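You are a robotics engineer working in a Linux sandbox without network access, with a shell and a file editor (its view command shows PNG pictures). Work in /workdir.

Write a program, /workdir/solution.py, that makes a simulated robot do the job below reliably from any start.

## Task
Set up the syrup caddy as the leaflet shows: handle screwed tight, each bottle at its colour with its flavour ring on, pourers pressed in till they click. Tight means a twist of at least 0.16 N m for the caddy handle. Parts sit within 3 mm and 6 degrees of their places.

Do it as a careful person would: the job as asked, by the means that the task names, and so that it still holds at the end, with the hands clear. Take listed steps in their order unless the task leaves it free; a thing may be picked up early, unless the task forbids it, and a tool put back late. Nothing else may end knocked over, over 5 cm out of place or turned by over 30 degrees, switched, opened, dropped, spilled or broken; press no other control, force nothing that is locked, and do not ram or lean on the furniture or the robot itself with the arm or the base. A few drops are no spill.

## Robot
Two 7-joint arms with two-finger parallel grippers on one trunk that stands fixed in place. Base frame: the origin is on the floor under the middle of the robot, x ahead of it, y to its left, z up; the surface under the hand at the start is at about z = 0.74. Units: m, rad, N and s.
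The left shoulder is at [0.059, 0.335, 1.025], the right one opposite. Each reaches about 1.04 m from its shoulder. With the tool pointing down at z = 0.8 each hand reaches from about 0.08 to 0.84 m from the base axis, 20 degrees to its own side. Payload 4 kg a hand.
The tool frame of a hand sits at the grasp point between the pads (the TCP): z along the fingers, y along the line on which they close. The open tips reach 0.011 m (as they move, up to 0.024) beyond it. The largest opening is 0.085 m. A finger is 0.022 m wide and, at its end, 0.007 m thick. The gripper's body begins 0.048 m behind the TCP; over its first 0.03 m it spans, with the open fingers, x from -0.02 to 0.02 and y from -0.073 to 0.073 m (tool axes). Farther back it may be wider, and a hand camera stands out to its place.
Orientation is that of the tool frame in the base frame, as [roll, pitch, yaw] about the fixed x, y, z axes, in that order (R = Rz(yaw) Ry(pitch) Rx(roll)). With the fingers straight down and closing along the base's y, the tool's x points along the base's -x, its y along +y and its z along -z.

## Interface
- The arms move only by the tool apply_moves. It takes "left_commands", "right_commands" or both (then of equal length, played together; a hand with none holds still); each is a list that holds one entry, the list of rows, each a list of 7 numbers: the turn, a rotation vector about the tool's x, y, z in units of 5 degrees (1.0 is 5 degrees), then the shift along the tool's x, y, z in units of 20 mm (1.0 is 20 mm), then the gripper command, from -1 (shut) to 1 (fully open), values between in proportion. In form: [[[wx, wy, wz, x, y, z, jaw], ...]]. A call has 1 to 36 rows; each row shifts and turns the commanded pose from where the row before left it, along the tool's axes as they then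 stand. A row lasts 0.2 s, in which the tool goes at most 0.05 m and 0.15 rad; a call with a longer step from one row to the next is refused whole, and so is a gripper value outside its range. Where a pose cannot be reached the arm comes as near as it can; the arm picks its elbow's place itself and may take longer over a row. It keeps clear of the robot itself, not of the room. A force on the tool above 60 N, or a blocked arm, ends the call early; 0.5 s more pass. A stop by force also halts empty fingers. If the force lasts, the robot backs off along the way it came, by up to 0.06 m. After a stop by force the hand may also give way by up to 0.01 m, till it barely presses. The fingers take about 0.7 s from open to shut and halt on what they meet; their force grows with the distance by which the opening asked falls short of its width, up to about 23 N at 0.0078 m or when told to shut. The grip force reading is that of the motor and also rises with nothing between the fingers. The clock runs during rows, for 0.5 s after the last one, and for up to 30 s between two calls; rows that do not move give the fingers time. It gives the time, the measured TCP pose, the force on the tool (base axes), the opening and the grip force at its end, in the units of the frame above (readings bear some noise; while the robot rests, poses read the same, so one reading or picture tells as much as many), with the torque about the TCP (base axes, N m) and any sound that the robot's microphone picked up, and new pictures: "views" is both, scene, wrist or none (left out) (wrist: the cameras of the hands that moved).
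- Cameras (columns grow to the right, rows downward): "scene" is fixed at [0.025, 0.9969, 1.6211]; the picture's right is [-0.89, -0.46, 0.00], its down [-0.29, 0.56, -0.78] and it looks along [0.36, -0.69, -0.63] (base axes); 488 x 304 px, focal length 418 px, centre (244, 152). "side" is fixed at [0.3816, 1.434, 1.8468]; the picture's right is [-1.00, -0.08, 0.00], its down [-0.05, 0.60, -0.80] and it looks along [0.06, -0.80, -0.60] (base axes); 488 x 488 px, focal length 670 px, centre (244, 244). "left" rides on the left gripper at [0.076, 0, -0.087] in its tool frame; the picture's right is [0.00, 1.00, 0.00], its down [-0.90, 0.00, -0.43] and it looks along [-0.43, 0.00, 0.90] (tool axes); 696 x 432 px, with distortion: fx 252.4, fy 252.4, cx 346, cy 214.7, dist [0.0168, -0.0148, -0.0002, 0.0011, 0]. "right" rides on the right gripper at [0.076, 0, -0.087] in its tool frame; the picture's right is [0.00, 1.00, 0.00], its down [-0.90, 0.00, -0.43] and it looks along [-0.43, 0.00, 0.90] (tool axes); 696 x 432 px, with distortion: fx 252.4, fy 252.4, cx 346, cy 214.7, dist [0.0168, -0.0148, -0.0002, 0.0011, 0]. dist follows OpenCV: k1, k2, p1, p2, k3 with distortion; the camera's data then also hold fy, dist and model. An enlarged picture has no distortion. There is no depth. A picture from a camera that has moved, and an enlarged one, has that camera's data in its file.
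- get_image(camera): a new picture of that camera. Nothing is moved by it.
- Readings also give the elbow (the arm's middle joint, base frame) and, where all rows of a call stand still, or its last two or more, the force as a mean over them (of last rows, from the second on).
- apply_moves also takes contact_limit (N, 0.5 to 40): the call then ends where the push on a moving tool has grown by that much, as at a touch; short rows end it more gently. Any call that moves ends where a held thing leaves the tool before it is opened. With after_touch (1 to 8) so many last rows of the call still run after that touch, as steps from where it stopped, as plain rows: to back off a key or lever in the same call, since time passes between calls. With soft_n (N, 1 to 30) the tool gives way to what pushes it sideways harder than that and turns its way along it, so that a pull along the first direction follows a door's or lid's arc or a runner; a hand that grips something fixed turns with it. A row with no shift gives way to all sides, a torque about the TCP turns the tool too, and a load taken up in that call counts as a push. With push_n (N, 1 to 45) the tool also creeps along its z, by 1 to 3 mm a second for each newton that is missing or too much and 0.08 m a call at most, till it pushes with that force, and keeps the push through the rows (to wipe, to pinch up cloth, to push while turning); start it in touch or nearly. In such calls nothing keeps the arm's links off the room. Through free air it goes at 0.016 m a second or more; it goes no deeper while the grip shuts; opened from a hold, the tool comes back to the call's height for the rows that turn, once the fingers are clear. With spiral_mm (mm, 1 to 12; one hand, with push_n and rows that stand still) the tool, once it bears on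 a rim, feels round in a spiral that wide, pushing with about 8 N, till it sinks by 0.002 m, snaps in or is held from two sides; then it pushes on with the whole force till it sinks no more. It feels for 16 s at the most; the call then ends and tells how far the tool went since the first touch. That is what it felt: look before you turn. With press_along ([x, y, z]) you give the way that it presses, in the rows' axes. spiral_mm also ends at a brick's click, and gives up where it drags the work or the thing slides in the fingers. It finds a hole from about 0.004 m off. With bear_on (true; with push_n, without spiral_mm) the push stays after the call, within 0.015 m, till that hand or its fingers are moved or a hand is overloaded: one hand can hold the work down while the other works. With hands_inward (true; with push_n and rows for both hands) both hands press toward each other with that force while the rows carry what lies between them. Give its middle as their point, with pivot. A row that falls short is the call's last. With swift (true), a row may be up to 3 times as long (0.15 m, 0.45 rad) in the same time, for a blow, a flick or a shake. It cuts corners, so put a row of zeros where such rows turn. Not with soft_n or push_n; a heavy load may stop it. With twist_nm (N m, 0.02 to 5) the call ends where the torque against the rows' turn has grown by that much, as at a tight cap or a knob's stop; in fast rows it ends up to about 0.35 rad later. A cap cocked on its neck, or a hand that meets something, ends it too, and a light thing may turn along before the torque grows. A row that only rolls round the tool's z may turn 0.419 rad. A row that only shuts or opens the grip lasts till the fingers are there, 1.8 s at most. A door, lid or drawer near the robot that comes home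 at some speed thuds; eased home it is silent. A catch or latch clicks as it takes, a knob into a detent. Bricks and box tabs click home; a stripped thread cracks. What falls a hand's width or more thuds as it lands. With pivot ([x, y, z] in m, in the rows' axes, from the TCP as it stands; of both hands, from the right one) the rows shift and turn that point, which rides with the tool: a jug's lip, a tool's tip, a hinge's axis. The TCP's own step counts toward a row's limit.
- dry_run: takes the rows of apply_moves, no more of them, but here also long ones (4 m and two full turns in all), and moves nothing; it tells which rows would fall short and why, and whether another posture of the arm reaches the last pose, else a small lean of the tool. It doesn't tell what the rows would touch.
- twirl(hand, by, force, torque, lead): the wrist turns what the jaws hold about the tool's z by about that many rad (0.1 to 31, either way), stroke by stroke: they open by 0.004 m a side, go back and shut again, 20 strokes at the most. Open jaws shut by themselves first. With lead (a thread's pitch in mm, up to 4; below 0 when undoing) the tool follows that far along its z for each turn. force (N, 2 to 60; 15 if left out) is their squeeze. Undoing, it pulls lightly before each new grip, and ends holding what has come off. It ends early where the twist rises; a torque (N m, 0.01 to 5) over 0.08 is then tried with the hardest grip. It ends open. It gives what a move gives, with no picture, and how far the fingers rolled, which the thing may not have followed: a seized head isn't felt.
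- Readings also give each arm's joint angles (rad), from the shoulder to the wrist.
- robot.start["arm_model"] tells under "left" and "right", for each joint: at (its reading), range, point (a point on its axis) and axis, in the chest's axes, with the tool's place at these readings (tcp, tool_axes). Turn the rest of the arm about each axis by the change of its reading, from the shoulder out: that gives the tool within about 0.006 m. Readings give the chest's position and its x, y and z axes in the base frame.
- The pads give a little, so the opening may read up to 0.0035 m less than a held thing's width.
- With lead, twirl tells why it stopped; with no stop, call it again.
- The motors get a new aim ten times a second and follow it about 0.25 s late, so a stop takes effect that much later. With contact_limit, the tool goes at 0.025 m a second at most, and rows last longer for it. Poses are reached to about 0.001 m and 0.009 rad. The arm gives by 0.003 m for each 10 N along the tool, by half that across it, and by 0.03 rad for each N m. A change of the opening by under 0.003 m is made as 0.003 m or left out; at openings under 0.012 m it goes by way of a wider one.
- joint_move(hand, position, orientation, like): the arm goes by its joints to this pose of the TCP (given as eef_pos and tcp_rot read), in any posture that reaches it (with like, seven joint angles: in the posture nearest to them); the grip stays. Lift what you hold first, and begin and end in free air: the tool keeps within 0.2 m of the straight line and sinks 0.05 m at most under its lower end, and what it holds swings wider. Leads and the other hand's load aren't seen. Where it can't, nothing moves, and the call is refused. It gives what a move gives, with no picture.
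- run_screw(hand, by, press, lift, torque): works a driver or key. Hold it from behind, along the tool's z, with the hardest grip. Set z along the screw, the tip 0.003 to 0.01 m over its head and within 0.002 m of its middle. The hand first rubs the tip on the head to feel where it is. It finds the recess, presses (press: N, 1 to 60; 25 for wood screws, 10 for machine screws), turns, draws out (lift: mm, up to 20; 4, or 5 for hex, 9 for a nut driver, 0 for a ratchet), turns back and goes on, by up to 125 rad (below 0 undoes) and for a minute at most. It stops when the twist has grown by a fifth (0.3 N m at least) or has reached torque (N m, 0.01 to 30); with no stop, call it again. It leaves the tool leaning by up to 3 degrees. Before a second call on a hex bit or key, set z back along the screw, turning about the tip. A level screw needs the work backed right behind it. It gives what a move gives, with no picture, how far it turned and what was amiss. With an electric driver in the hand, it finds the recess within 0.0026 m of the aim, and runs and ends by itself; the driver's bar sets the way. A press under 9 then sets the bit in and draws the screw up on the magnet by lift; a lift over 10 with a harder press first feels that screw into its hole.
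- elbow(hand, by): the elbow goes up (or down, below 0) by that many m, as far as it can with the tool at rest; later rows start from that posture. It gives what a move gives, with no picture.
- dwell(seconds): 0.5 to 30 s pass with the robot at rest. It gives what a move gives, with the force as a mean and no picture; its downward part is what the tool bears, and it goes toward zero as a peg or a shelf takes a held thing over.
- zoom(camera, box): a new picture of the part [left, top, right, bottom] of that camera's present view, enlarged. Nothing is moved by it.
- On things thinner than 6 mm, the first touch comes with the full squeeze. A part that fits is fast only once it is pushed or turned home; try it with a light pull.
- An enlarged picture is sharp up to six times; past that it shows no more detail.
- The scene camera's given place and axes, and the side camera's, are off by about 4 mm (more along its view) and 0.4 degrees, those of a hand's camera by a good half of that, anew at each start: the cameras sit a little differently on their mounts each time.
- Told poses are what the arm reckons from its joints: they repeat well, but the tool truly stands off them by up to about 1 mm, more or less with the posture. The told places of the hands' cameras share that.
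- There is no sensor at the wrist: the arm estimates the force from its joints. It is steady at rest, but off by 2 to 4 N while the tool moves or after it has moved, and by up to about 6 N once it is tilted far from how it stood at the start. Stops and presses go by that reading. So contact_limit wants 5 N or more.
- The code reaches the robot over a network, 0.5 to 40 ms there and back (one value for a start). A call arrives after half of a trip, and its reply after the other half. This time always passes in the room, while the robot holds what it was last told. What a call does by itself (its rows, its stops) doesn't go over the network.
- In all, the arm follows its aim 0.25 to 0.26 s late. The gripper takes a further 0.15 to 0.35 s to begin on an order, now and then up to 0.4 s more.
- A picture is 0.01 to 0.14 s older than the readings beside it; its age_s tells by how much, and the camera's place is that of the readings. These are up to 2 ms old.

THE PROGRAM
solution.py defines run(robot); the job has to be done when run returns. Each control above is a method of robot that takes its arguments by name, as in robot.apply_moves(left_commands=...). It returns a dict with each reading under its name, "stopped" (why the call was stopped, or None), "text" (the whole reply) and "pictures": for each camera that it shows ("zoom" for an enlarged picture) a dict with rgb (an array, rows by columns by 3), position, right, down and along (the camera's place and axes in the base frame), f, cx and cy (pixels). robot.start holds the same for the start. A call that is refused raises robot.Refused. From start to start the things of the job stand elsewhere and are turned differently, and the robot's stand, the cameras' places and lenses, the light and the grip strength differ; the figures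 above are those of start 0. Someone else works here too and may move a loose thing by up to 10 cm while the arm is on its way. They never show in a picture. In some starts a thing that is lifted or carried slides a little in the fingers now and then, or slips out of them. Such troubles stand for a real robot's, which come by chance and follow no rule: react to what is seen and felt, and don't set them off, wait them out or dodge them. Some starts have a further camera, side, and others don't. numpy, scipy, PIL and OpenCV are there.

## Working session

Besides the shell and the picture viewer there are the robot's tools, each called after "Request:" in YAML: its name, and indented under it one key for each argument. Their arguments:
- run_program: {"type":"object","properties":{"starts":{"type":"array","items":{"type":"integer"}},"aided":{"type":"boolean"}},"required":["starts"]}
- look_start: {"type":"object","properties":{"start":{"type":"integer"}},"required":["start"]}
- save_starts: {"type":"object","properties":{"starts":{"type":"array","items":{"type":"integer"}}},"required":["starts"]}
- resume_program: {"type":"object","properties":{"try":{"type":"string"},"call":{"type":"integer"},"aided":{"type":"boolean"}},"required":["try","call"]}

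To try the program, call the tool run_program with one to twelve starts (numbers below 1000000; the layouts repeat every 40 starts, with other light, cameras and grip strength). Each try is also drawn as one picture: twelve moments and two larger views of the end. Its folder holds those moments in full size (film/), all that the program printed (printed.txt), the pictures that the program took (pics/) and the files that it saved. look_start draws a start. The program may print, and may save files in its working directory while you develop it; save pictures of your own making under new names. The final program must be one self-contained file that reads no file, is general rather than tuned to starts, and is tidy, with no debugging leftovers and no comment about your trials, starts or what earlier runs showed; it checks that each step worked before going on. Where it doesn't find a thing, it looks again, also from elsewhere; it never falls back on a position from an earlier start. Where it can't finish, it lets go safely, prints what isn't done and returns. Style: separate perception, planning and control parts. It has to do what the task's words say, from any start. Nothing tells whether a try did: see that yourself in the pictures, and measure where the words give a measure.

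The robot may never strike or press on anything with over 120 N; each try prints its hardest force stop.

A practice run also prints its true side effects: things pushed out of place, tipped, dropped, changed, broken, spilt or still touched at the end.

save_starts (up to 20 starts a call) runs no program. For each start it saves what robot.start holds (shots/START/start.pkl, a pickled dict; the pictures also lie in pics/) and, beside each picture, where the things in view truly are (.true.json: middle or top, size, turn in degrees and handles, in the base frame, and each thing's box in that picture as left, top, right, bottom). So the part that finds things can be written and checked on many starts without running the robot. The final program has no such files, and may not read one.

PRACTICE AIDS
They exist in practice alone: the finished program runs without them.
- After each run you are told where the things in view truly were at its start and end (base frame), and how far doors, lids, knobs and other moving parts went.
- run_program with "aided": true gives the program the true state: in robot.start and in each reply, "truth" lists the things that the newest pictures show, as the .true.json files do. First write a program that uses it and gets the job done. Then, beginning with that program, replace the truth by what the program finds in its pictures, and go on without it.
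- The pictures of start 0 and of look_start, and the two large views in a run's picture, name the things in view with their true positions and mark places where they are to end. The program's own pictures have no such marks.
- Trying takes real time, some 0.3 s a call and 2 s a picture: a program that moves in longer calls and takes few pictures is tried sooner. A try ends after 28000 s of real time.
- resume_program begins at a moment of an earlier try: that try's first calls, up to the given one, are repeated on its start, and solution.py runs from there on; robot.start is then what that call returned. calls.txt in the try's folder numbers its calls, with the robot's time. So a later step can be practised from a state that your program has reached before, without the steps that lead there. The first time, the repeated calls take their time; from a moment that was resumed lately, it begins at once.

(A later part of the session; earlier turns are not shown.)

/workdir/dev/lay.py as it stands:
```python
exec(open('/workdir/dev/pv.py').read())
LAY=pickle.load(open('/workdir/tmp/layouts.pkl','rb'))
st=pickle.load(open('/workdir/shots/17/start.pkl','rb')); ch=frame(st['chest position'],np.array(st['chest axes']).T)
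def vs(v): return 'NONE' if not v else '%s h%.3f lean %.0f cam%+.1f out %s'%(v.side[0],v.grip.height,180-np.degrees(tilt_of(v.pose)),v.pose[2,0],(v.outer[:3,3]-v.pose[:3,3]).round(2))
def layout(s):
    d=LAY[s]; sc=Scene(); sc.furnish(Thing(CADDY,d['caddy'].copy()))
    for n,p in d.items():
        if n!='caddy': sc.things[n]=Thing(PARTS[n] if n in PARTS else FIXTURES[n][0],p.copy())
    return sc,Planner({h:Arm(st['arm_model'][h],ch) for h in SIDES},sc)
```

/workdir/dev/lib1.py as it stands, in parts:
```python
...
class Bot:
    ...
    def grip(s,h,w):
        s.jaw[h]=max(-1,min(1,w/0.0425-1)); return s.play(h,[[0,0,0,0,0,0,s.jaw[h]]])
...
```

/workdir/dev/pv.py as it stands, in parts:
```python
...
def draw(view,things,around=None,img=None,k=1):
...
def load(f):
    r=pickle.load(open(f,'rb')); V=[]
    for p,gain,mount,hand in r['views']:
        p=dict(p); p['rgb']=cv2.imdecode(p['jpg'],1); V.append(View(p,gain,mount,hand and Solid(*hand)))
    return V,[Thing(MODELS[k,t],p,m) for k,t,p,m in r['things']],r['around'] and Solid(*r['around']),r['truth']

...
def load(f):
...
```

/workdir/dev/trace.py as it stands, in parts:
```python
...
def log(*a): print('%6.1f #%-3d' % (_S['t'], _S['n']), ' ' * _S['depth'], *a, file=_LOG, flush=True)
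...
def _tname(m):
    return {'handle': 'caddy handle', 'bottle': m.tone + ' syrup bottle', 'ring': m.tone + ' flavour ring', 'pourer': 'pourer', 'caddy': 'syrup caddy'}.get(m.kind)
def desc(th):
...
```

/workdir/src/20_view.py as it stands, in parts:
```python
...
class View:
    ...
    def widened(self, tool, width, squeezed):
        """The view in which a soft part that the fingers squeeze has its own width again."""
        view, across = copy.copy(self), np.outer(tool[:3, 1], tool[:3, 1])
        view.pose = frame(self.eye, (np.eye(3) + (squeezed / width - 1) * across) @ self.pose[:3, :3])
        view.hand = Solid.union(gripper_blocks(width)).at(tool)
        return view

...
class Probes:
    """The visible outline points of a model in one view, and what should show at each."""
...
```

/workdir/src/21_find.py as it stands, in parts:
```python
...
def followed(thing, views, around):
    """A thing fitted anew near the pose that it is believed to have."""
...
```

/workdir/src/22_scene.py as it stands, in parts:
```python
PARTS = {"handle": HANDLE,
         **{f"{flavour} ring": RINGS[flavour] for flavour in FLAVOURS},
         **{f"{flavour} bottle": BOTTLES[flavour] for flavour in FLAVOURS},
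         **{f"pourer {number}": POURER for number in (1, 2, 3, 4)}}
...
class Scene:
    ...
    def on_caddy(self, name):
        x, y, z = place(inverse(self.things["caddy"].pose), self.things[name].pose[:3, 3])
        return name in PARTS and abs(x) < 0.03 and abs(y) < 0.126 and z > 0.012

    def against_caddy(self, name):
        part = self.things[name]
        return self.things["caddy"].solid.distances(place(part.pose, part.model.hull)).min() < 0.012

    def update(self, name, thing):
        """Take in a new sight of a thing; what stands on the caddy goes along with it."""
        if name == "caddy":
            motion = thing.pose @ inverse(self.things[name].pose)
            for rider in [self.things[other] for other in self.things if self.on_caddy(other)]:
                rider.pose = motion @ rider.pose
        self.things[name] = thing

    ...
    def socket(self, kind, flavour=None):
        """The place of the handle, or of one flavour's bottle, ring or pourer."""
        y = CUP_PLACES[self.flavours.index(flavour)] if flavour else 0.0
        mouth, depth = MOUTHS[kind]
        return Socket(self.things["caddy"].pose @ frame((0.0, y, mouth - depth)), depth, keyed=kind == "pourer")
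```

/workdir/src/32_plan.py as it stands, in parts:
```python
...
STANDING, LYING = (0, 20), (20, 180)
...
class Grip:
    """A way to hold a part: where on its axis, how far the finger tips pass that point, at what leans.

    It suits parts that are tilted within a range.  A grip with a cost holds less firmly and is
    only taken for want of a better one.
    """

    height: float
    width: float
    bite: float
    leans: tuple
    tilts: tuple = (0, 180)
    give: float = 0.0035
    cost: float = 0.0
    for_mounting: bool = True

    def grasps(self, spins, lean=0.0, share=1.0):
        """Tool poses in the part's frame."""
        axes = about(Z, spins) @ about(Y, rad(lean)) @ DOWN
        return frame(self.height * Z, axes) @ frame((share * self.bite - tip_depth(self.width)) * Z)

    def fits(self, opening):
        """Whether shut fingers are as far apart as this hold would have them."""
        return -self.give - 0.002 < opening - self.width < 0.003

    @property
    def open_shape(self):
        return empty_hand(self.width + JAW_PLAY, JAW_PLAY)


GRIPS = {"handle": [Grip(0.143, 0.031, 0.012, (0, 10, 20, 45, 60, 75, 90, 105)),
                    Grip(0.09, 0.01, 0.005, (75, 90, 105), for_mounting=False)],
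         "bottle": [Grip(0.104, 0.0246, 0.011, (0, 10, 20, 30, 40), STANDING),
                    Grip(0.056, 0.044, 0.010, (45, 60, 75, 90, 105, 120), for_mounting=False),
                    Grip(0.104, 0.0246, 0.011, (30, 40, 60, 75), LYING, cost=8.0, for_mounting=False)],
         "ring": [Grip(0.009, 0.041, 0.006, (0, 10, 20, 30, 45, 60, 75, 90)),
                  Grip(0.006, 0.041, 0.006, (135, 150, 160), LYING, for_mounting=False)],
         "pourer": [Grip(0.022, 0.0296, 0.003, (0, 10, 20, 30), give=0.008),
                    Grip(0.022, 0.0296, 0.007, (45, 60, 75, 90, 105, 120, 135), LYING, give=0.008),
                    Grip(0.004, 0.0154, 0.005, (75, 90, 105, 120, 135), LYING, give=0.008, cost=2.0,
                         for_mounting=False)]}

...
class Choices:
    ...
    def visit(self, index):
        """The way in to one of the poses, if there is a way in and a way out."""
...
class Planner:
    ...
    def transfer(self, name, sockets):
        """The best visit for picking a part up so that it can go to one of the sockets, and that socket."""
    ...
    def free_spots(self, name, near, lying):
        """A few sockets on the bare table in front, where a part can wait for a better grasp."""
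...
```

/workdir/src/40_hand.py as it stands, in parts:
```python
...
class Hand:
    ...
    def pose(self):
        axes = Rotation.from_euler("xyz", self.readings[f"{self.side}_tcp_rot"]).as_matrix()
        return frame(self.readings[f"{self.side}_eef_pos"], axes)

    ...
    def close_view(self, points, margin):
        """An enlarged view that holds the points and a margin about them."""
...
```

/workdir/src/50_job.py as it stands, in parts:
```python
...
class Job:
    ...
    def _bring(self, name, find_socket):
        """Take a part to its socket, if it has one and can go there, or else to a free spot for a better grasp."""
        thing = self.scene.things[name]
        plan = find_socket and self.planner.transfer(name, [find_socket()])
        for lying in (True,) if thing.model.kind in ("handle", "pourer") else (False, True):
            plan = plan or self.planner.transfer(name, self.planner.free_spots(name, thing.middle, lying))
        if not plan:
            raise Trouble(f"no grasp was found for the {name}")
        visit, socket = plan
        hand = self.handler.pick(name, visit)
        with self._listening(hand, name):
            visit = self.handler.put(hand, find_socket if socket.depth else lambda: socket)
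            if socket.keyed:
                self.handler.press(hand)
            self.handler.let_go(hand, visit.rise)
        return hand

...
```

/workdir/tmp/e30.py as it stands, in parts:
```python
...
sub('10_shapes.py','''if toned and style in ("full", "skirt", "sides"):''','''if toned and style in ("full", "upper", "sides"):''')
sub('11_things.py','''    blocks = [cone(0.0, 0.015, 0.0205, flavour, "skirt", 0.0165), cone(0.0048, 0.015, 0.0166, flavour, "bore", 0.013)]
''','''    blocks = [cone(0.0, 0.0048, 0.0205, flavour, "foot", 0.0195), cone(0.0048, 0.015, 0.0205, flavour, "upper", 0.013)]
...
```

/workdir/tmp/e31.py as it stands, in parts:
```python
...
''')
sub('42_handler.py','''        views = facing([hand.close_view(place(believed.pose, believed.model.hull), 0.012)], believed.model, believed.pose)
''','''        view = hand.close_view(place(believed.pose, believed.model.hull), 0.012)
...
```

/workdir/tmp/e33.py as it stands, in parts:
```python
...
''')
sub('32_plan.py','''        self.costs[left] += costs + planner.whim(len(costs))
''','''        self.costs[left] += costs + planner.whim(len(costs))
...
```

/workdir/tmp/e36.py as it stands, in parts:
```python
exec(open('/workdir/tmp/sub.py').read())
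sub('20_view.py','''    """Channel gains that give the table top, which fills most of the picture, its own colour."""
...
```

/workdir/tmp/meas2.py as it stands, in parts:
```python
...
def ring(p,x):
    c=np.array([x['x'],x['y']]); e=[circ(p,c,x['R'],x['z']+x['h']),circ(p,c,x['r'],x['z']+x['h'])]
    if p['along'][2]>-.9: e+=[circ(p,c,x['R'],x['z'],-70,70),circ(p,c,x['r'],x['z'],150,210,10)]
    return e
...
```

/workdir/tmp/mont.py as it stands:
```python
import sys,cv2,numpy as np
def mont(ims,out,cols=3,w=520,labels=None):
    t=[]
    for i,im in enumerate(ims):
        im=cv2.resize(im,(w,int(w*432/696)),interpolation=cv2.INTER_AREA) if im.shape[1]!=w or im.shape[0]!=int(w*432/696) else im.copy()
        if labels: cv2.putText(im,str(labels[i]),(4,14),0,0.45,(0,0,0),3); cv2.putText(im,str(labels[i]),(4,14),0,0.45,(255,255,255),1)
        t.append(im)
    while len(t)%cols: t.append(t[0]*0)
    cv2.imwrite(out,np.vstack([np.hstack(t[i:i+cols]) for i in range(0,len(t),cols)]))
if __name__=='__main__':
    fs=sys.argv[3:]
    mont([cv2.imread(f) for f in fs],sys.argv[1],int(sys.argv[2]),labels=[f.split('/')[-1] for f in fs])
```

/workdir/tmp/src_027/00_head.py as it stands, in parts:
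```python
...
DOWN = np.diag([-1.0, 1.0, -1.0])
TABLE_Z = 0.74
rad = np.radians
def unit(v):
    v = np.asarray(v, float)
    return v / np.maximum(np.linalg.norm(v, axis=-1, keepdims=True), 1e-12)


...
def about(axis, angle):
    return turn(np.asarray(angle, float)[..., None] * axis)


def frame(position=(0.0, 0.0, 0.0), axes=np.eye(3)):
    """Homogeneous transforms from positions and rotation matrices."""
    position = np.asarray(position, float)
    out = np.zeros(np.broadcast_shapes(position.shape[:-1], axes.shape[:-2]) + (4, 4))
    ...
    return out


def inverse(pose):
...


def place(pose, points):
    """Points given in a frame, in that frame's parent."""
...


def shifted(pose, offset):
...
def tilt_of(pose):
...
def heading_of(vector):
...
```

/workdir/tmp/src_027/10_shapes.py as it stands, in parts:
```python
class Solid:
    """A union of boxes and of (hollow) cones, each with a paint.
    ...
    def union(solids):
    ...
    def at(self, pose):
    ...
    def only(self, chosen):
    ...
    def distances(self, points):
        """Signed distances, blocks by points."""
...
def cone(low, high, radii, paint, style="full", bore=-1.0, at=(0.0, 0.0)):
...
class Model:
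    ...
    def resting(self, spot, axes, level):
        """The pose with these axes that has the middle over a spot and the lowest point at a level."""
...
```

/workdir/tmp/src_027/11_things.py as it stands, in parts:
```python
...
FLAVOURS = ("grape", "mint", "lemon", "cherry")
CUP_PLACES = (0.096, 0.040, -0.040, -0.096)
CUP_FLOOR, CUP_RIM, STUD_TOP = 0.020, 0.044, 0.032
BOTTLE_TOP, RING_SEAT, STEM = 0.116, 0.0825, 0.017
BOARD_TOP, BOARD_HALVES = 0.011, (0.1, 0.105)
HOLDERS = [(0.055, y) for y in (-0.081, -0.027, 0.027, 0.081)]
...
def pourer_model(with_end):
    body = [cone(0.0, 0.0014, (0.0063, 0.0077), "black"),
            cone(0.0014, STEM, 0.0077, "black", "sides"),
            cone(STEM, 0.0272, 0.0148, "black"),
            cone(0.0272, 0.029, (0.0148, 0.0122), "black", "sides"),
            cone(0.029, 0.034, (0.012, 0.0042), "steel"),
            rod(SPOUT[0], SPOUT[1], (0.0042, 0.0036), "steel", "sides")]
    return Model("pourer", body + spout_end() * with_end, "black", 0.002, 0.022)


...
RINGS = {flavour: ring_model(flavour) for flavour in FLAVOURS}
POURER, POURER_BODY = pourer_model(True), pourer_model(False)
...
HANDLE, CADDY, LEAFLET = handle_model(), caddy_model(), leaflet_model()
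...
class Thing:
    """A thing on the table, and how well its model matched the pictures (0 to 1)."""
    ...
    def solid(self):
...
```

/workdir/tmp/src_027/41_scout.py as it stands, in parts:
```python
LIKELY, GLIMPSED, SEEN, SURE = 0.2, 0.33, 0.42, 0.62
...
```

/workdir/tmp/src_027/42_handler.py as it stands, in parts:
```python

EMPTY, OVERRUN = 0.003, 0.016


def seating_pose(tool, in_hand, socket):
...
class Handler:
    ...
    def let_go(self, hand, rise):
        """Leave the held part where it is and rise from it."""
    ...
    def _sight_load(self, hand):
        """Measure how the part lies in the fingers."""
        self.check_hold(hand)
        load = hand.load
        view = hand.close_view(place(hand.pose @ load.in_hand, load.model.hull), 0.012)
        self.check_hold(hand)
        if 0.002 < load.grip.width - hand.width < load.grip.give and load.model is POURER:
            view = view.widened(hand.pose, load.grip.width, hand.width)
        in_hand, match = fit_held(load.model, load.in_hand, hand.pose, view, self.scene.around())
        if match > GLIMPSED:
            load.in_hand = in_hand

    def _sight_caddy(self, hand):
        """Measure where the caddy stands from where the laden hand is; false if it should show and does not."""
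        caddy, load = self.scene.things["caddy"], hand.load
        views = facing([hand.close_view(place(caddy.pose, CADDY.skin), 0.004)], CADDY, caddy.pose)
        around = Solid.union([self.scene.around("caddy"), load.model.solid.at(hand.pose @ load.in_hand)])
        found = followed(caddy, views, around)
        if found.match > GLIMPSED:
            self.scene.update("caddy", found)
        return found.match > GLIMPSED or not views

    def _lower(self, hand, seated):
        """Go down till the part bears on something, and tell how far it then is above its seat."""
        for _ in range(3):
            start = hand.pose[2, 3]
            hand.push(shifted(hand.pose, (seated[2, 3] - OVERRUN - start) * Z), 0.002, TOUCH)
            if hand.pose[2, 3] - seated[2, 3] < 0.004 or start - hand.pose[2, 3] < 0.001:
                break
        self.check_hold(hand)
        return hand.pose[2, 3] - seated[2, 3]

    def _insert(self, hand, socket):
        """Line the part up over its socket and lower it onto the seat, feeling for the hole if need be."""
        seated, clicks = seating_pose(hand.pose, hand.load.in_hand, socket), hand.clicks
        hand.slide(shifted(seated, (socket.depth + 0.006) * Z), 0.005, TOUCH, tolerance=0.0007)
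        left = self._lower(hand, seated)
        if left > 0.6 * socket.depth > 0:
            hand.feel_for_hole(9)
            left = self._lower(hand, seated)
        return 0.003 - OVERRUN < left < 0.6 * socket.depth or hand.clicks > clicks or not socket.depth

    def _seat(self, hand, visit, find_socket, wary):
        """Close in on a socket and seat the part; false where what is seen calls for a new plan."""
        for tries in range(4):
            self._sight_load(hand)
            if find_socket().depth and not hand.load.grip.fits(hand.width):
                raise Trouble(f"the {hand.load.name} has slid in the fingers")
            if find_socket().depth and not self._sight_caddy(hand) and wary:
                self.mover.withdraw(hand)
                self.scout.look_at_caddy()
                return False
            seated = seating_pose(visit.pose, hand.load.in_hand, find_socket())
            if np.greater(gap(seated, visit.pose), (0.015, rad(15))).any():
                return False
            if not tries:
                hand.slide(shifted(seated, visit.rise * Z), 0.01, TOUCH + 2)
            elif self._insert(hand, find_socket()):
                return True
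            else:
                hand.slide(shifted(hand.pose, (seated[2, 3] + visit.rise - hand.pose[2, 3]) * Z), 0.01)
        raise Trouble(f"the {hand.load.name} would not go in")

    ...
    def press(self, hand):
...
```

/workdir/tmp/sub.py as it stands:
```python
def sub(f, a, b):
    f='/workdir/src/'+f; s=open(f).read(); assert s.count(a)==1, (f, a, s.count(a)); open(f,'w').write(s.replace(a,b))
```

```bash
cd /workdir; cat > tmp/t50.py <<'EOF'
exec(open('/workdir/dev/pv.py').read())
ims=[]
for n in (460,463):
    V,T,A,tr=load(f'/workdir/runs/029_start112/fits/{n}_followed.pkl')
    im=draw(V[0],[(CADDY,T[1].pose)],A); ims.append(im); print(im.shape,V[0].eye,V[0].pose[:3,2])
cv2.imwrite('tmp/a.png',np.hstack([cv2.resize(i,(700,435)) for i in ims]))
EOF
export OMP_NUM_THREADS=1 OPENBLAS_NUM_THREADS=1; python3 tmp/t50.py
cat > tmp/t51.py <<'EOF'
import glob,re,numpy as np
R=[];L=[]
for f in sorted(glob.glob('runs/02[079]_*/log.txt')):
    txt=open(f).read()
    for blk in txt.split('> _advance')[1:]:
        kind=blk.split()[1]; lean=None; last=None
        for l in blk.split('\n'):
            m=re.search(r'= placing .* lean (\d+)',l)
            if m: lean=int(m.group(1))
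            if 'look_round' in l or '_survey' in l or '_review' in l: lean=None
            m=re.search(r'followed caddy/lab m([\d.]+).*ERR\[(.*?)\].* d\[(.*?)\]',l)
            if m and lean is not None:
                e=np.array(m.group(2).split(),float); d=np.array(m.group(3).split(),float); R.append((f[5:17],kind,lean,float(m.group(1)),np.hypot(*e[:2]),np.hypot(*d[:2])))
            m=re.search(r'_lower (.*) mm',l)
            if m: last=float(m.group(1))
            if kind=='pourer' and "'contact_limit': 26" in l and last is not None: L.append((last,'snap' in l or 'click' in l,lean,f[5:17])); last=None
A=np.array([r[2:] for r in R]); print(len(A))
for lo,hi in((0,.33),(.33,.5),(.5,.62),(.62,.7),(.7,.8),(.8,1.1)):
    s=A[(A[:,1]>=lo)&(A[:,1]<hi)]
    if len(s): print('match',lo,hi,len(s),'err med %.1f p90 %.1f max %.1f'%(np.median(s[:,2]),np.percentile(s[:,2],90),s[:,2].max()),'lean med',np.median(s[:,0]))
for lo,hi in((0,15),(15,35),(35,55),(55,75),(75,120)):
    s=A[(A[:,0]>=lo)&(A[:,0]<hi)]
    if len(s): print('lean',lo,hi,len(s),'err med %.1f p90 %.1f max %.1f'%(np.median(s[:,2]),np.percentile(s[:,2],90),s[:,2].max()),'match med %.2f min %.2f'%(np.median(s[:,1]),s[:,1].min()))
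for r in R:
    if r[4]>3.5: print(r[:4],round(r[4],1),round(r[5],1))
print('clicked',np.percentile([l[0] for l in L if l[1]],[0,5,25,50,75,95,100]),len(L)); print([l for l in L if not l[1]])
EOF
python3 tmp/t51.py
```

```text
(434, 696, 3) [ 0.6384 -0.2018  0.9967] [ 0.0192  0.897  -0.4417]
(434, 696, 3) [ 0.6405 -0.2026  0.988 ] [ 0.0188  0.8968 -0.442 ]
966
match 0 0.33 20 err med 2.0 p90 4.1 max 4.1 lean med 90.0
match 0.33 0.5 9 err med 2.2 p90 17.6 max 21.9 lean med 89.0
match 0.5 0.62 5 err med 1.9 p90 7.4 max 9.2 lean med 89.0
match 0.62 0.7 11 err med 2.0 p90 3.2 max 5.3 lean med 75.0
match 0.7 0.8 35 err med 2.6 p90 3.8 max 4.3 lean med 10.0
match 0.8 1.1 886 err med 1.8 p90 2.8 max 4.2 lean med 0.0
lean 0 15 816 err med 1.7 p90 2.8 max 4.2 match med 0.91 min 0.74
lean 15 35 61 err med 2.1 p90 3.7 max 4.3 match med 0.87 min 0.66
lean 35 55 28 err med 1.9 p90 2.5 max 3.0 match med 0.88 min 0.72
lean 55 75 10 err med 1.4 p90 2.2 max 2.4 match med 0.84 min 0.82
lean 75 120 51 err med 2.1 p90 4.6 max 21.9 match med 0.41 min 0.00
('020_start16/', 'pourer', 17, 0.78) 3.7 1.2
('020_start16/', 'pourer', 17, 0.8) 3.5 0.2
('020_start20/', 'pourer', 20, 0.89) 3.9 2.2
('020_start20/', 'pourer', 20, 0.85) 3.6 0.3
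('027_start24/', 'ring', 1, 0.83) 3.6 4.3
('027_start24/', 'ring', 1, 0.92) 3.5 0.1
('027_start24/', 'ring', 0, 0.9) 3.5 0.5
('027_start24/', 'ring', 11, 0.9) 3.8 1.4
('027_start24/', 'ring', 11, 0.93) 3.6 0.3
('027_start24/', 'pourer', 0, 0.89) 4.1 1.3
('027_start24/', 'pourer', 0, 0.94) 3.6 0.5
('027_start24/', 'pourer', 10, 0.82) 4.0 0.9
('027_start24/', 'pourer', 10, 0.76) 4.0 0.2
('027_start24/', 'pourer', 20, 0.83) 3.8 3.2
('027_start24/', 'pourer', 20, 0.81) 4.0 0.2
('027_start32/', 'pourer', 90, 0.55) 4.6 5.8
('027_start33/', 'pourer', 19, 0.81) 3.6 1.3
('027_start33/', 'pourer', 19, 0.81) 3.5 0.1
('029_start112', 'pourer', 89, 0.63) 5.3 4.3
('029_start112', 'pourer', 89, 0.5) 9.2 4.2
('029_start112', 'pourer', 89, 0.38) 16.5 11.9
('029_start112', 'pourer', 90, 0.38) 15.2 5.2
('029_start112', 'pourer', 90, 0.41) 21.9 7.3
('029_start24/', 'bottle', 0, 0.86) 3.8 3.9
('029_start24/', 'ring', 11, 0.91) 3.6 1.0
('029_start24/', 'ring', 11, 0.92) 3.9 0.4
('029_start24/', 'pourer', 1, 0.82) 4.0 1.7
('029_start24/', 'pourer', 1, 0.93) 3.6 0.6
('029_start24/', 'pourer', 10, 0.84) 4.2 1.0
('029_start24/', 'pourer', 10, 0.79) 3.9 0.4
('029_start24/', 'pourer', 21, 0.78) 4.3 0.5
('029_start24/', 'pourer', 21, 0.79) 4.1 0.2
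('029_start24/', 'pourer', 90, 0.0) 4.1 0.0
('029_start24/', 'pourer', 90, 0.0) 4.1 0.0
('029_start24/', 'pourer', 90, 0.0) 4.1 0.0
('029_start38/', 'pourer', 10, 0.87) 3.5 0.7
('029_start82/', 'bottle', 1, 0.92) 4.0 3.7
('029_start82/', 'bottle', 1, 0.92) 3.7 0.4
('029_start88/', 'pourer', 29, 0.82) 3.7 0.7
('029_start91/', 'pourer', 90, 0.32) 3.8 4.1
clicked [-4.1   -1.705 -1.    -0.6   -0.1    0.7    3.9  ] 143
[(-1.4, False, 60, '020_start10/'), (6.9, False, 20, '027_start34/'), (5.5, False, 90, '029_start112')]
```

View /workdir/tmp/a.png

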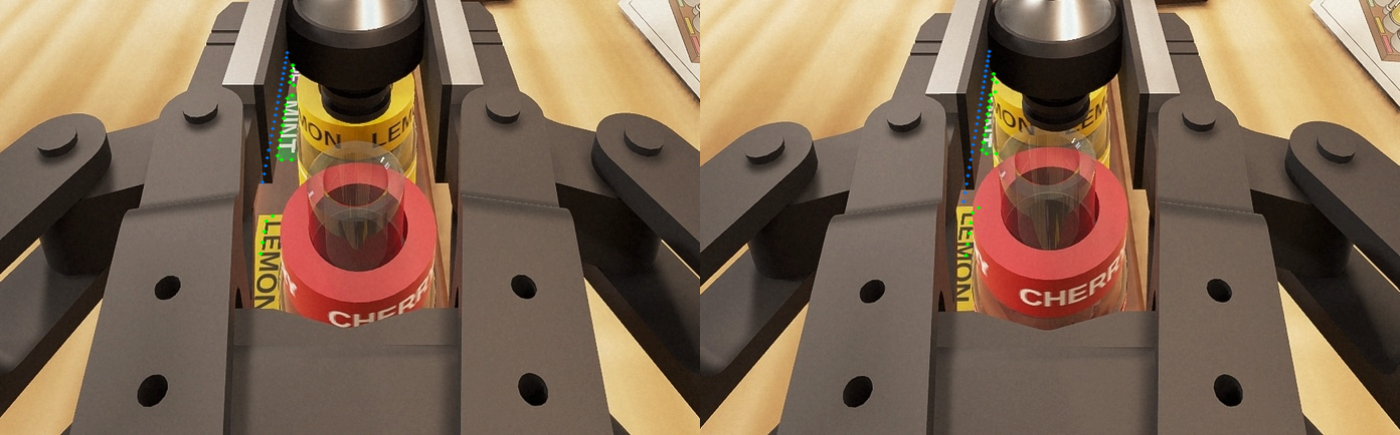

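```bash
cd /workdir; cat > tmp/t52.py <<'EOF'
exec(open('/workdir/dev/pv.py').read())
import re
def cases(minlean,maxlean):
    for f in sorted(glob.glob('/workdir/runs/02[079]_*/log.txt')):
        for blk in open(f).read().split('> _advance')[1:]:
            w=blk.split(); lean=None; he=None
            if w[1]!='pourer': continue
            for l in blk.split('\n'):
                m=re.search(r'= placing .* lean (\d+)',l)
                if m: lean=int(m.group(1))
                if 'look_round' in l or '_survey' in l or '_review' in l: lean=None
                m=re.search(r'fit_held .*ERR\[(.*?)\]',l)
                if m: he=np.array(m.group(1).split(),float)
                m=re.search(r'#(\d+) +=.*followed caddy/lab',l)
                if m and lean is not None and minlean<=lean<maxlean: yield f[:-7]+'fits/%03d_followed.pkl'%int(m.group(1)),w[2],lean,he
out=[]
lo,hi,stride=map(int,sys.argv[1:4])
for f,fl,lean,he in list(cases(lo,hi))[::stride]:
    try: V,T,A,tr=load(f)
    except FileNotFoundError: continue
    if not V or T[0].model is not CADDY: continue
    shown=Probes(CADDY,T[0].pose,V[0],A).weight.sum()
    y=CUP_PLACES[FLAVOURS.index(fl)]; ring=Thing(RINGS[fl],T[0].pose@frame((0,y,CUP_FLOOR+RING_SEAT)))
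    A2=A.only(~((np.linalg.norm(A.centres-ring.middle,axis=1)<0.012)&(A.paints==fl)&(A.sizes[:,3]>0)))
    r=followed(ring,V,A2); t=[x for x in tr if x['name']==fl+' flavour ring']
    if not t: continue
    c=np.array(t[0]['centre']); ec=(place(T[1].pose,np.array([0,y,0.11]))-c)[:2]*1e3-he[:2]; er=(r.middle-c)[:2]*1e3-he[:2]
    out.append((np.hypot(*ec),np.hypot(*er),r.match,shown))
    if len(sys.argv)>4: print(f[14:26],f[-16:-13],lean,'shown %3.0f m%.2f e%.1f | ring m%.2f e%.1f'%(shown,T[1].match,np.hypot(*ec),r.match,np.hypot(*er)),er.round(1))
o=np.array(out); print(len(o),'caddy err',np.percentile(o[:,0],[50,90,100]).round(1),'ring err',np.percentile(o[:,1],[50,90,100]).round(1),'ring match',np.percentile(o[:,2],[0,10,50]).round(2),'shown',np.percentile(o[:,3],[0,10,50]).round())
EOF
export OMP_NUM_THREADS=1 OPENBLAS_NUM_THREADS=1; python3 tmp/t52.py 70 130 1 v | cut -c1-110; python3 tmp/t52.py 25 70 1; python3 tmp/t52.py 0 25 3
```

```text
020_start12/ 552 75 shown  15 m0.69 e4.0 | ring m0.80 e3.7 [ 2.3 -2.8]
020_start12/ 555 75 shown  17 m0.79 e3.2 | ring m0.85 e3.0 [ 2.6 -1.5]
020_start13/ 425 75 shown  36 m0.65 e1.0 | ring m0.64 e2.9 [-1.9 -2.1]
020_start13/ 428 75 shown  73 m0.71 e1.1 | ring m0.75 e2.2 [-1.9 -1.1]
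020_start15/ 462 89 shown  14 m0.34 e1.1 | ring m0.59 e1.1 [-0.9 -0.7]
020_start15/ 465 89 shown   7 m0.32 e0.5 | ring m0.74 e1.4 [-0.8 -1.1]
020_start15/ 477 91 shown   3 m0.34 e0.6 | ring m0.69 e1.8 [-0.5 -1.7]
020_start15/ 480 91 shown   1 m0.16 e0.7 | ring m0.68 e2.1 [-0.4 -2. ]
020_start15/ 492 92 shown   1 m0.09 e0.5 | ring m0.60 e1.6 [-0.8 -1.3]
020_start15/ 495 92 shown   2 m0.28 e0.6 | ring m0.70 e1.3 [-1.2 -0.6]
020_start16/ 573 75 shown  11 m0.65 e1.3 | ring m0.69 e2.2 [-2.   0.8]
020_start16/ 576 75 shown   3 m0.46 e1.2 | ring m0.71 e2.2 [-1.9  1.1]
020_start18/ 502 76 shown   7 m0.48 e1.1 | ring m0.76 e3.9 [ 1.5 -3.6]
020_start18/ 505 76 shown   9 m0.54 e0.5 | ring m0.74 e4.7 [ 1.5 -4.4]
020_start3/f 466 90 shown  23 m0.60 e1.8 | ring m0.79 e1.9 [ 1.2 -1.5]
020_start3/f 469 90 shown  14 m0.62 e2.5 | ring m0.38 e4.4 [-1.6  4.1]
020_start4/f 522 75 shown  56 m0.63 e2.0 | ring m0.48 e4.4 [0.7 4.4]
020_start4/f 525 75 shown  65 m0.67 e2.1 | ring m0.53 e4.5 [0.3 4.5]
027_start31/ 424 75 shown   5 m0.13 e2.4 | ring m0.86 e1.6 [-1.5  0.5]
027_start31/ 435 75 shown   5 m0.08 e2.4 | ring m0.85 e1.8 [-1.7  0.8]
027_start31/ 446 75 shown   5 m0.25 e2.5 | ring m0.86 e1.2 [-1.2 -0.1]
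027_start31/ 449 75 shown   2 m0.15 e1.0 | ring m0.84 e2.2 [-1.9  1. ]
027_start32/ 486 90 shown  28 m0.55 e5.7 | ring m0.82 e2.7 [ 0.5 -2.7]
027_start32/ 489 90 shown  17 m0.63 e3.9 | ring m0.72 e1.7 [ 0.1 -1.7]
027_start36/ 442 89 shown   7 m0.59 e1.0 | ring m0.78 e1.2 [-1.2  0.2]
027_start36/ 445 89 shown  20 m0.68 e0.6 | ring m0.71 e1.3 [-1.3 -0. ]
029_start108 419 75 shown  26 m0.75 e1.8 | ring m0.77 e2.1 [-1.7  1.3]
029_start108 422 75 shown  32 m0.75 e0.9 | ring m0.68 e1.7 [-1.4  0.9]
029_start109 548 75 shown  68 m0.83 e1.5 | ring m0.50 e1.9 [0.4 1.9]
029_start109 551 75 shown  80 m0.89 e1.4 | ring m0.47 e3.4 [0.4 3.4]
029_start112 460 89 shown  31 m0.63 e2.6 | ring m0.79 e1.8 [-0.2 -1.8]
029_start112 463 89 shown  33 m0.50 e7.3 | ring m0.79 e1.7 [-0.3 -1.7]
029_start112 471 89 shown  36 m0.38 e14.1 | ring m0.72 e2.7 [-0.7 -2.6]
029_start112 475 90 shown  39 m0.38 e16.2 | ring m0.19 e11.2 [9.  6.6]
029_start112 478 90 shown  30 m0.41 e22.2 | ring m0.24 e8.7 [ 8.7 -0.7]
029_start70/ 481 76 shown   4 m0.25 e3.9 | ring m0.79 e1.4 [-1.3 -0.5]
029_start70/ 493 75 shown   5 m0.44 e1.2 | ring m0.83 e1.1 [-1.1 -0. ]
029_start70/ 496 75 shown   3 m0.41 e1.8 | ring m0.81 e2.0 [-1.9  0.4]
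029_start88/ 434 87 shown  19 m0.77 e0.2 | ring m0.80 e1.2 [-0.2 -1.2]
029_start88/ 437 87 shown  23 m0.81 e0.6 | ring m0.81 e1.3 [-0.2 -1.3]
029_start91/ 530 90 shown   4 m0.32 e2.1 | ring m0.80 e2.0 [-1.   1.8]
41 caddy err [ 1.5  5.7 22.2] ring err [ 2.   4.4 11.2] ring match [0.19 0.48 0.74] shown [ 1.  3. 15.]
22 caddy err [0.9 1.7 2.3] ring err [1.  1.5 2.4] ring match [0.62 0.66 0.78] shown [ 84. 104. 142.]
76 caddy err [1.1 1.7 3.1] ring err [1.1 2.3 6.6] ring match [0.   0.59 0.75] shown [ 51. 120. 186.]
```

```bash
cd /workdir; for r in 020_start10 027_start34; do echo == $r; n=$(grep -n "'contact_limit': 26" runs/$r/log.txt | grep -v "snap" | head -1 | cut -d: -f1); sed -n "$((n-7)),$((n+12))p" runs/$r/log.txt | cut -c1-200; done; grep -c "heard: snap" runs/029_*/log.txt | tr '\n' ' '; grep -h "heard: snap" runs/02[079]_*/log.txt | grep -vc "'contact_limit': 26"
```

```text
== 020_start10
1165.6 #470    . apply l {'contact_limit': 7} [ 0.523  -0.1028  0.9135] F [0.6, 2.2, 1.3] Tz -0.16 w 0.0292 38.9 
1167.8 #471    . apply l {'contact_limit': 7} [ 0.5228 -0.1024  0.9037] F [1.1, 0.5, 3.5] Tz 0.19 w 0.0292 38.7 stopped in row 8 (left hand): touch
1169.2 #472    . apply l {'contact_limit': 7} [ 0.5237 -0.1032  0.9032] F [-0.3, 0.5, 3.5] Tz 0.09 w 0.0292 39.3 stopped in row 4 (left hand): touch
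1169.2 #472    = _lower 12.9 mm 
1187.3 #473    . apply l {'push_n': 9, 'spiral_mm': 4} [ 0.5239 -0.1026  0.8898] F [-1.3, 1.5, 10.7] Tz -0.05 w 0.0292 38.4 the left tool went since the first touch: [0.0003, 0.0001, -0.0001]
1188.7 #474    . apply l {'contact_limit': 7} [ 0.5239 -0.1023  0.8889] F [-1.1, 1.6, 0.5] Tz -0.11 w 0.0292 38.5 heard: snap | stopped in row 4 (left hand): touch
1188.7 #474    = _lower -1.4 mm 
1195.0 #475   . apply l {'contact_limit': 26} [ 0.5237 -0.1028  0.8887] F [1.6, 1.4, 3.8] Tz -0.11 w 0.0292 39.1 stopped in row 29 (left hand): touch
1197.5 #477  > _advance =================== pourer cherry
1204.5 #482   = _close_look pourer 2 pourer/bla m0.94 [ 0.5365 -0.0958  0.895 ] t0 h60 ERR[-0.5  0.2  0. ] t0 y59 (1.1s)
1204.5 #482   > _finish_pourer pourer 2 -60.5
1204.5 #482    = twisting right h0.022 at [ 0.536 -0.097  0.903] lean 0 cam+0.0 out [0.   0.   0.07] by -61 
1212.5 #486    = followed pourer/bla m0.91 [ 0.5364 -0.0961  0.8961] t0 h60 ERR[-0.6 -0.1  1.1] t0 y59 d[ 0.3  0.4 -0.2] 
1214.7 #487    . apply r {'contact_limit': 9} [ 0.5363 -0.0963  0.933 ] F [1.2, 1.3, 0.2] Tz 0.11 w 0.041 0.1 
1214.7 #488    = followed pourer/bla m0.89 [ 0.5363 -0.0959  0.8959] t1 h60 ERR[-0.7  0.1  0.9] t0 y59 d[-0.1  0.1 -0.2] 
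1216.7 #489    . apply r {'contact_limit': 7} [ 0.5365 -0.0966  0.9033] F [1.6, -0.9, 1.0] Tz 0.12 w 0.041 0.1 
1224.3 #495   = _shows_seated False 
1224.3 #495  > _advance =================== pourer cherry
1225.5 #496   = route 2 legs 
1231.5 #499   = route 2 legs 
== 027_start34
1096.6 #448    . apply r {'contact_limit': 7} [0.5832 0.2403 0.926 ] F [-2.1, 0.5, 0.6] Tz 0.0 w 0.03 44.8 
1099.2 #449    . apply r {'contact_limit': 7} [0.584  0.2405 0.9167] F [-1.9, -1.3, 0.4] Tz -0.09 w 0.03 44.7 stopped in row 10 (right hand): touch
1100.7 #450    . apply r {'contact_limit': 7} [0.5842 0.2405 0.9167] F [-3.5, -1.2, 1.3] Tz -0.1 w 0.03 44.2 stopped in row 5 (right hand): touch
1100.7 #450    = _lower 13.4 mm 
1110.0 #451    . apply r {'push_n': 9, 'spiral_mm': 4} [0.5867 0.2389 0.9101] F [-2.6, -2.9, 1.9] Tz 0.09 w 0.03 44.9 the right tool went since the first touch: [0.0029, -0.0018, -0.0062] | stopped in
1111.4 #452    . apply r {'contact_limit': 7} [0.5868 0.2395 0.9102] F [-1.9, -1.1, 1.3] Tz 0.07 w 0.03 44.7 stopped in row 4 (right hand): touch
1111.4 #452    = _lower 6.9 mm 
1119.2 #453   . apply r {'contact_limit': 26} [0.5885 0.2421 0.9054] F [-4.7, -4.4, 20.3] Tz -0.04 w 0.03 44.6 
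1123.5 #456  > _advance =================== pourer grape
1146.2 #462   = _close_look pourer 3 pourer/bla m0.93 [0.586  0.2466 0.8974] t0 h-7 ERR[-1.  -0.4  1.4] t0 y-8 (1.0s)
1146.2 #462   > _finish_pourer pourer 3 7.8
1146.2 #462    = twisting left h0.022 at [0.586 0.25  0.903] lean 0 cam+0.0 out [0.   0.   0.07] by 8 
1160.5 #465    = followed pourer/bla m0.90 [0.5872 0.2474 0.8964] t0 h-7 ERR[0.2 0.4 0.4] t0 y-8 d[ 1.6 -2.4  0.1] 
1162.7 #466    . apply l {'contact_limit': 9} [0.5858 0.2497 0.9327] F [1.0, -0.1, 0.1] Tz 0.26 w 0.041 0.3 
1162.7 #467    = followed pourer/bla m0.91 [0.5872 0.2474 0.8965] t0 h-7 ERR[0.2 0.4 0.5] t0 y-8 d[-0.   0.   0.1] 
1165.5 #469    . apply l {'contact_limit': 7} [0.587  0.2473 0.903 ] F [0.0, -0.9, -1.5] Tz 0.07 w 0.041 0.0 
1173.5 #472    . apply l {'contact_limit': 26} [0.5882 0.247  0.9021] F [-0.2, -0.5, 0.4] Tz 0.08 w 0.0296 44.8 heard: snap | stopped in row 27 (left hand): touch
1176.0 #474   = _shows_seated False 
1176.0 #474  > _advance =================== pourer grape
1191.6 #479   = _close_look pourer 3 pourer/bla m0.96 [0.586  0.2464 0.8963] t0 h1 ERR[-1.   0.4  1.3] t0 y1 
runs/029_start108/log.txt:4 runs/029_start109/log.txt:4 runs/029_start112/log.txt:3 runs/029_start17/log.txt:4 runs/029_start23/log.txt:4 runs/029_start24/log.txt:4 runs/029_start38/log.txt:4 runs/029_start70/log.txt:4 runs/029_start82/log.txt:4 runs/029_start88/log.txt:4 runs/029_start89/log.txt:4 runs/029_start91/log.txt:4 1
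```

```bash
cd /workdir; python3 - <<'EOF'
exec(open('/workdir/tmp/sub.py').read())
s=open('src/42_handler.py').read()
a=s.index('    def _sight_caddy'); b=s.index('    def _lower')
s=s[:a]+'''    def _sight_past_load(self, hand, name):
        """A thing as it shows past the laden fingers, how much of its outline they leave free, and the eye."""
        thing, load = self.scene.things[name], hand.load
        view = hand.close_view(place(thing.pose, thing.model.skin), 0.004)
        around = Solid.union([self.scene.around(name), load.model.solid.at(hand.pose @ load.in_hand)])
        return followed(thing, [view], around), Probes(thing.model, thing.pose, view, around).weight.sum(), view.eye

    def _sight_caddy(self, hand, socket):
        """Measure where the caddy stands from where the laden hand is; false if it does not show there.

        Where it is hidden, the part on it next to the socket tells its place across the line of sight.
        """
        caddy, shown, _ = self._sight_past_load(hand, "caddy")
        if shown < ENOUGH_OUTLINE:
            name = self.scene.rider_near(socket.pose[:3, 3])
            if not name:
                return False
            rider, _, eye = self._sight_past_load(hand, name)
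            across = unit(np.cross(Z, rider.middle - eye))
            shift = across * (across @ (rider.middle - self.scene.things[name].middle))
            caddy = Thing(CADDY, shifted(self.scene.things["caddy"].pose, shift), rider.match)
        if caddy.match > SEEN:
            self.scene.update("caddy", caddy)
        return caddy.match > SEEN

'''+s[b:]
open('src/42_handler.py','w').write(s)
sub('42_handler.py','EMPTY, OVERRUN = 0.003, 0.016\n','EMPTY, OVERRUN = 0.003, 0.016\nENOUGH_OUTLINE = 50\n')
sub('42_handler.py','not self._sight_caddy(hand) and wary','not self._sight_caddy(hand, find_socket()) and wary')
sub('42_handler.py','''        """Line the part up over its socket and lower it onto the seat, feeling for the hole if need be."""
''','''        """Line the part up over its socket and lower it onto the seat, feeling for the hole if need be.

        A pourer is then pressed, and is only seated if it clicks.
        """
''')
sub('42_handler.py','''        return 0.003 - OVERRUN < left < 0.6 * socket.depth or hand.clicks > clicks or not socket.depth
''','''        bears = 0.003 - OVERRUN < left < 0.6 * socket.depth
        if bears and socket.keyed:
            self.press(hand)
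        return hand.clicks > clicks if socket.keyed else bears or not socket.depth
''')
sub('42_handler.py','''        if 0.002 < load.grip.width - hand.width < load.grip.give and load.model is POURER:
            view = view.widened(hand.pose, load.grip.width, hand.width)
''','''        if load.model is POURER and 0.002 < COLLAR - hand.width < COLLAR_GIVE:
            view = view.widened(hand.pose, COLLAR, hand.width)
''')
sub('50_job.py','''            if socket.keyed:
                self.handler.press(hand)
            self.handler.let_go(hand, visit.rise)''','''            self.handler.let_go(hand, visit.rise)''')
sub('11_things.py','BOARD_TOP, BOARD_HALVES','COLLAR, COLLAR_GIVE = 0.0296, 0.008\nBOARD_TOP, BOARD_HALVES')
sub('11_things.py','''cone(STEM, 0.0272, 0.0148, "black"),
            cone(0.0272, 0.029, (0.0148, 0.0122)''','''cone(STEM, 0.0272, COLLAR / 2, "black"),
            cone(0.0272, 0.029, (COLLAR / 2, 0.0122)''')
sub('32_plan.py','''Grip(0.022, 0.0296, 0.003, (0, 10, 20, 30), give=0.008),
                    Grip(0.022, 0.0296, 0.007, (45, 60, 75, 90, 105, 120, 135), LYING, give=0.008),''','''Grip(0.022, COLLAR, 0.003, (0, 10, 20, 30), give=COLLAR_GIVE),
                    Grip(0.022, COLLAR, 0.007, (45, 60, 75, 90, 105, 120, 135), LYING, give=COLLAR_GIVE),''')
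sub('32_plan.py','LYING, give=0.008, cost=2.0,\n                         for_mounting=False)','LYING, cost=2.0, for_mounting=False)')
sub('32_plan.py','''    for_mounting: bool = True
''','''    for_mounting: bool = True
    askew: float = 0.0
''')
sub('32_plan.py','axes = about(Z, spins) @ about(Y, rad(lean)) @ DOWN','axes = about(Z, spins) @ about(Y, rad(lean)) @ DOWN @ about(Z, rad(self.askew))')
sub('22_scene.py','''    def against_caddy(self, name):''','''    def rider_near(self, point):
        """The name of the part on the caddy that is nearest to a point, if there is any."""
        riders = [name for name in self.things if self.on_caddy(name)]
        return min(riders, key=lambda name: np.linalg.norm(self.things[name].middle - point), default=None)

    def against_caddy(self, name):''')
EOF
cat > tmp/t53.py <<'EOF'
exec(open('/workdir/dev/lay.py').read())
def fill(sc,n=4):
    for f in FLAVOURS:
        for k in ('bottle','ring'): sc.things[f+' '+k]=Thing(PARTS[f+' '+k],sc.socket(k,f).pose)
    sc.things['handle']=Thing(HANDLE,sc.socket('handle').pose)
    for p,f in zip(('pourer 1','pourer 2','pourer 3'),('mint','lemon','grape')): sc.things[p]=Thing(POURER,sc.socket('pourer',f).pose)
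base=list(GRIPS['pourer'])
def ask(a,w): return [Grip(0.022,w,0.005,(60,75,90,105,120),LYING,give=0.03,cost=4,for_mounting=False,askew=s*a) for s in(-1,1)]
opts={'base':base,'30':ask(30,0.04),'45':ask(45,0.044),'60':ask(60,0.054)}
sc,pl=layout(int(sys.argv[1])); n='pourer 4'; fill(sc); rng=np.random.default_rng(1); cad=sc.things['caddy']
ax=about(Z,rad(57))@about(Y,rad(90)); poses=[frame(np.array([0.7147,-0.0443,0.7559])-ax@[0,0,0.036],ax)]
while len(poses)<30:
    ax=about(Z,rng.uniform(0,6.28))@about(Y,rad(rng.choice([90,114])))@about(Z,rng.uniform(0,6.28))
    p=POURER.resting(place(cad.pose,np.array([rng.uniform(0.03,0.17),rng.uniform(-0.15,0.15),0])),ax,TABLE_Z)
    if 0.001<sc.around(n).only(sc.around(n).paints!='room').distances(place(p,POURER.hull)).min(): poses.append(p)
for p in poses:
    t=sc.things[n]=Thing(POURER,p); o=[]
    for k,g in opts.items():
        GRIPS['pourer']=g; plan=pl.transfer(n,pl.free_spots(n,t.middle,True)); o.append('%s:%s'%(k,'%.0f'%(180-np.degrees(tilt_of(plan[0].pose))) if plan else '--'))
        if k=='base' and plan: break
    print(place(inverse(cad.pose),t.middle)[:2].round(3),'t%.0f h%.0f'%(np.degrees(tilt_of(p)),np.degrees(heading_of(p[:3,2]))),*o,flush=True)
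EOF
export OMP_NUM_THREADS=1 OPENBLAS_NUM_THREADS=1; awk 'length>120' src/*.py; timeout 550 python3 tmp/t53.py 32
```

```text
[ 0.07  -0.056] t90 h57 base:-- 30:-- 45:-- 60:--
[ 0.163 -0.056] t114 h-176 base:24
[0.087 0.015] t114 h152 base:21
[0.076 0.087] t114 h10 base:13
[ 0.069 -0.004] t114 h73 base:-- 30:-- 45:24 60:--
[0.131 0.012] t90 h-7 base:15
[ 0.102 -0.115] t114 h100 base:9
[0.116 0.125] t90 h-136 base:10
[0.066 0.102] t114 h-53 base:-- 30:19 45:19 60:19
[0.057 0.091] t114 h-114 base:21
[0.151 0.113] t90 h69 base:10
[0.06  0.042] t90 h-101 base:-- 30:-- 45:-- 60:--
[0.154 0.048] t90 h-29 base:15
[ 0.146 -0.131] t114 h88 base:13
[ 0.083 -0.055] t114 h-63 base:9
[ 0.119 -0.036] t90 h152 base:15
[0.151 0.04 ] t114 h-99 base:26
[ 0.106 -0.091] t114 h-68 base:13
[0.112 0.102] t90 h151 base:15
[ 0.093 -0.04 ] t114 h-99 base:26
[ 0.074 -0.056] t90 h39 base:33
[0.138 0.087] t90 h-152 base:10
[0.127 0.   ] t114 h-87 base:13
[ 0.06 -0.11] t114 h28 base:27
[0.138 0.008] t90 h-178 base:15
[ 0.086 -0.061] t114 h54 base:11
[ 0.056 -0.032] t114 h-55 base:-- 30:-- 45:-- 60:--
[0.085 0.142] t90 h83 base:0
[ 0.073 -0.031] t114 h-135 base:13
[0.168 0.077] t114 h-21 base:21
```

```bash
cd /workdir; python3 - <<'EOF'
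exec(open('/workdir/tmp/sub.py').read())
sub('32_plan.py','''    askew: float = 0.0
''','')
sub('32_plan.py',' @ DOWN @ about(Z, rad(self.askew))',' @ DOWN')
EOF
cat > tmp/t54.py <<'EOF'
exec(open('/workdir/dev/pv.py').read())
import re
out={}
for f in sorted(glob.glob('/workdir/runs/02[79]_*/log.txt')):
    for blk in open(f).read().split('> _advance')[1:]:
        w=blk.split(); lean=None
        if w[1]=='pourer': continue
        for l in blk.split('\n'):
            m=re.search(r'= placing .* lean (\d+)',l)
            if m: lean=int(m.group(1))
            if 'look_round' in l or '_survey' in l or '_review' in l: lean=None
            m=re.search(r'#(\d+) +=.*followed caddy/lab',l)
            if m and lean is not None:
                V,T,A,tr=load(f[:-7]+'fits/%03d_followed.pkl'%int(m.group(1)))
                if V and T[0].model is CADDY: out.setdefault(w[1],[]).append((round(Probes(CADDY,T[0].pose,V[0],A).weight.sum()),lean,round(T[1].match,2)))
for k,v in out.items(): print(k,len(v),sorted(v)[:6])
EOF
export OMP_NUM_THREADS=1 OPENBLAS_NUM_THREADS=1; python3 tmp/t54.py; ls dev; grep -n "resume" -r dev tmp/*.py | head; cat tmp/extra.py | head -40; head -3 runs/029_start112/calls.txt;  sed -n 437,441p runs/029_start112/calls.txt | cut -c1-120
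```

```text
handle 49 [(262, 1, np.float64(0.94)), (282, 0, np.float64(0.94)), (283, 1, np.float64(0.95)), (288, 0, np.float64(0.98)), (299, 1, np.float64(0.93)), (303, 0, np.float64(0.96))]
bottle 197 [(80, 41, np.float64(0.86)), (108, 0, np.float64(0.89)), (110, 0, np.float64(0.93)), (110, 40, np.float64(0.8)), (111, 0, np.float64(0.8)), (111, 1, np.float64(0.84))]
ring 192 [(97, 0, np.float64(0.78)), (97, 0, np.float64(0.84)), (99, 0, np.float64(0.88)), (100, 1, np.float64(0.91)), (103, 0, np.float64(0.91)), (103, 1, np.float64(0.87))]
aid.py
build.sh
exp1.py
exp2.py
exp3.py
flip.py
lay.py
lib0.py
lib1.py
pv.py
trace.py


def truth_now(robot):
    return robot.get_image(camera='scene')['truth']

def scene_from_truth(job, T):
    """Upright things only."""
    sc = job.scene; k = 0
    def pose(t, h): return frame(np.array(t['centre']) - (0, 0, h), about(Z, rad(t['yaw'] + 90)))
    c = next(t for t in T if t['name'] == 'syrup caddy')
    sc.furnish(Thing(CADDY, pose(c, 0.022) @ frame((0.007, 0, 0))))
    sc.things['leaflet'] = Thing(LEAFLET, frame(sc.origin + (0.2, 0, 0)))
    for t in T:
        n = t['name'].replace('caddy ', '').replace('syrup ', '').replace('flavour ', '')
        if n == 'pourer': k += 1; n = 'pourer %d' % k
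        if n in PARTS and t['tilt'] < 10: sc.things[n] = Thing(PARTS[n], pose(t, _H[PARTS[n].kind]))
        if 'board' in n: sc.things[n] = Thing(FIXTURES[n][0], pose(t, t['centre'][2] - TABLE_Z))


def _run(robot):
    global VERBOSE
    job = Job(robot)
    hand = job.hands['right']; hand.calibrate()
    T = robot.start['truth']; scene_from_truth(job, T); sc = job.scene
    name = 'pourer 1'
    def w(): return '%.1f/%.0f' % (hand.width * 1e3, hand.readings['right_grip_force'])
    visit, _ = job.planner.transfer(name, [Socket(frame((0.47, -0.05, 0.8)))])
    hand.set_opening(0.042); job.mover.go(hand, visit.outer, visit.joints)
    above = shifted(visit.pose, visit.rise * Z); believed0 = sc.things[name].pose[:3, 3].copy()
    hand.slide(above, tolerance=0.001)
    believed = sc.things[name]
    found = followed(believed, [hand.close_view(place(believed.pose, believed.model.hull), 0.012)], sc.around(name))
    base = shifted(visit.pose, found.pose[:3, 3] - believed0)
    for spin in (-90, -105, -120, -135):
      for bite, limit, ask in ((0.004, None, 0), (0.004, 7, 0), (0.008, None, 0), (0.008, 7, 0), (0.004, 7, 0.026), (0.004, 7, 0.023), (0.004, 7, 0.02)):
            pose = shifted(frame(base[:3, 3], about(Z, rad(spin)) @ base[:3, :3]), (0.008 - bite) * Z)
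            hand.slide(shifted(pose, 0.006 * Z), 0.01); hand.push(pose, 0.005, limit)
            hand.opening = ask; hand._play([np.zeros(6)]); out = [w()]
            hand._play([np.zeros(6)] * 5); out.append(w())
            hand.push(shifted(pose, 0.005 * Z), 0.005); out.append(w())
1 1.3 s apply_moves
2 1.4 s zoom
3 2.5 s apply_moves
437 1126.4 s zoom
438 1131.3 s joint_move
439 1131.3 s zoom
440 1135.6 s joint_move
441 1138.6 s joint_move
```

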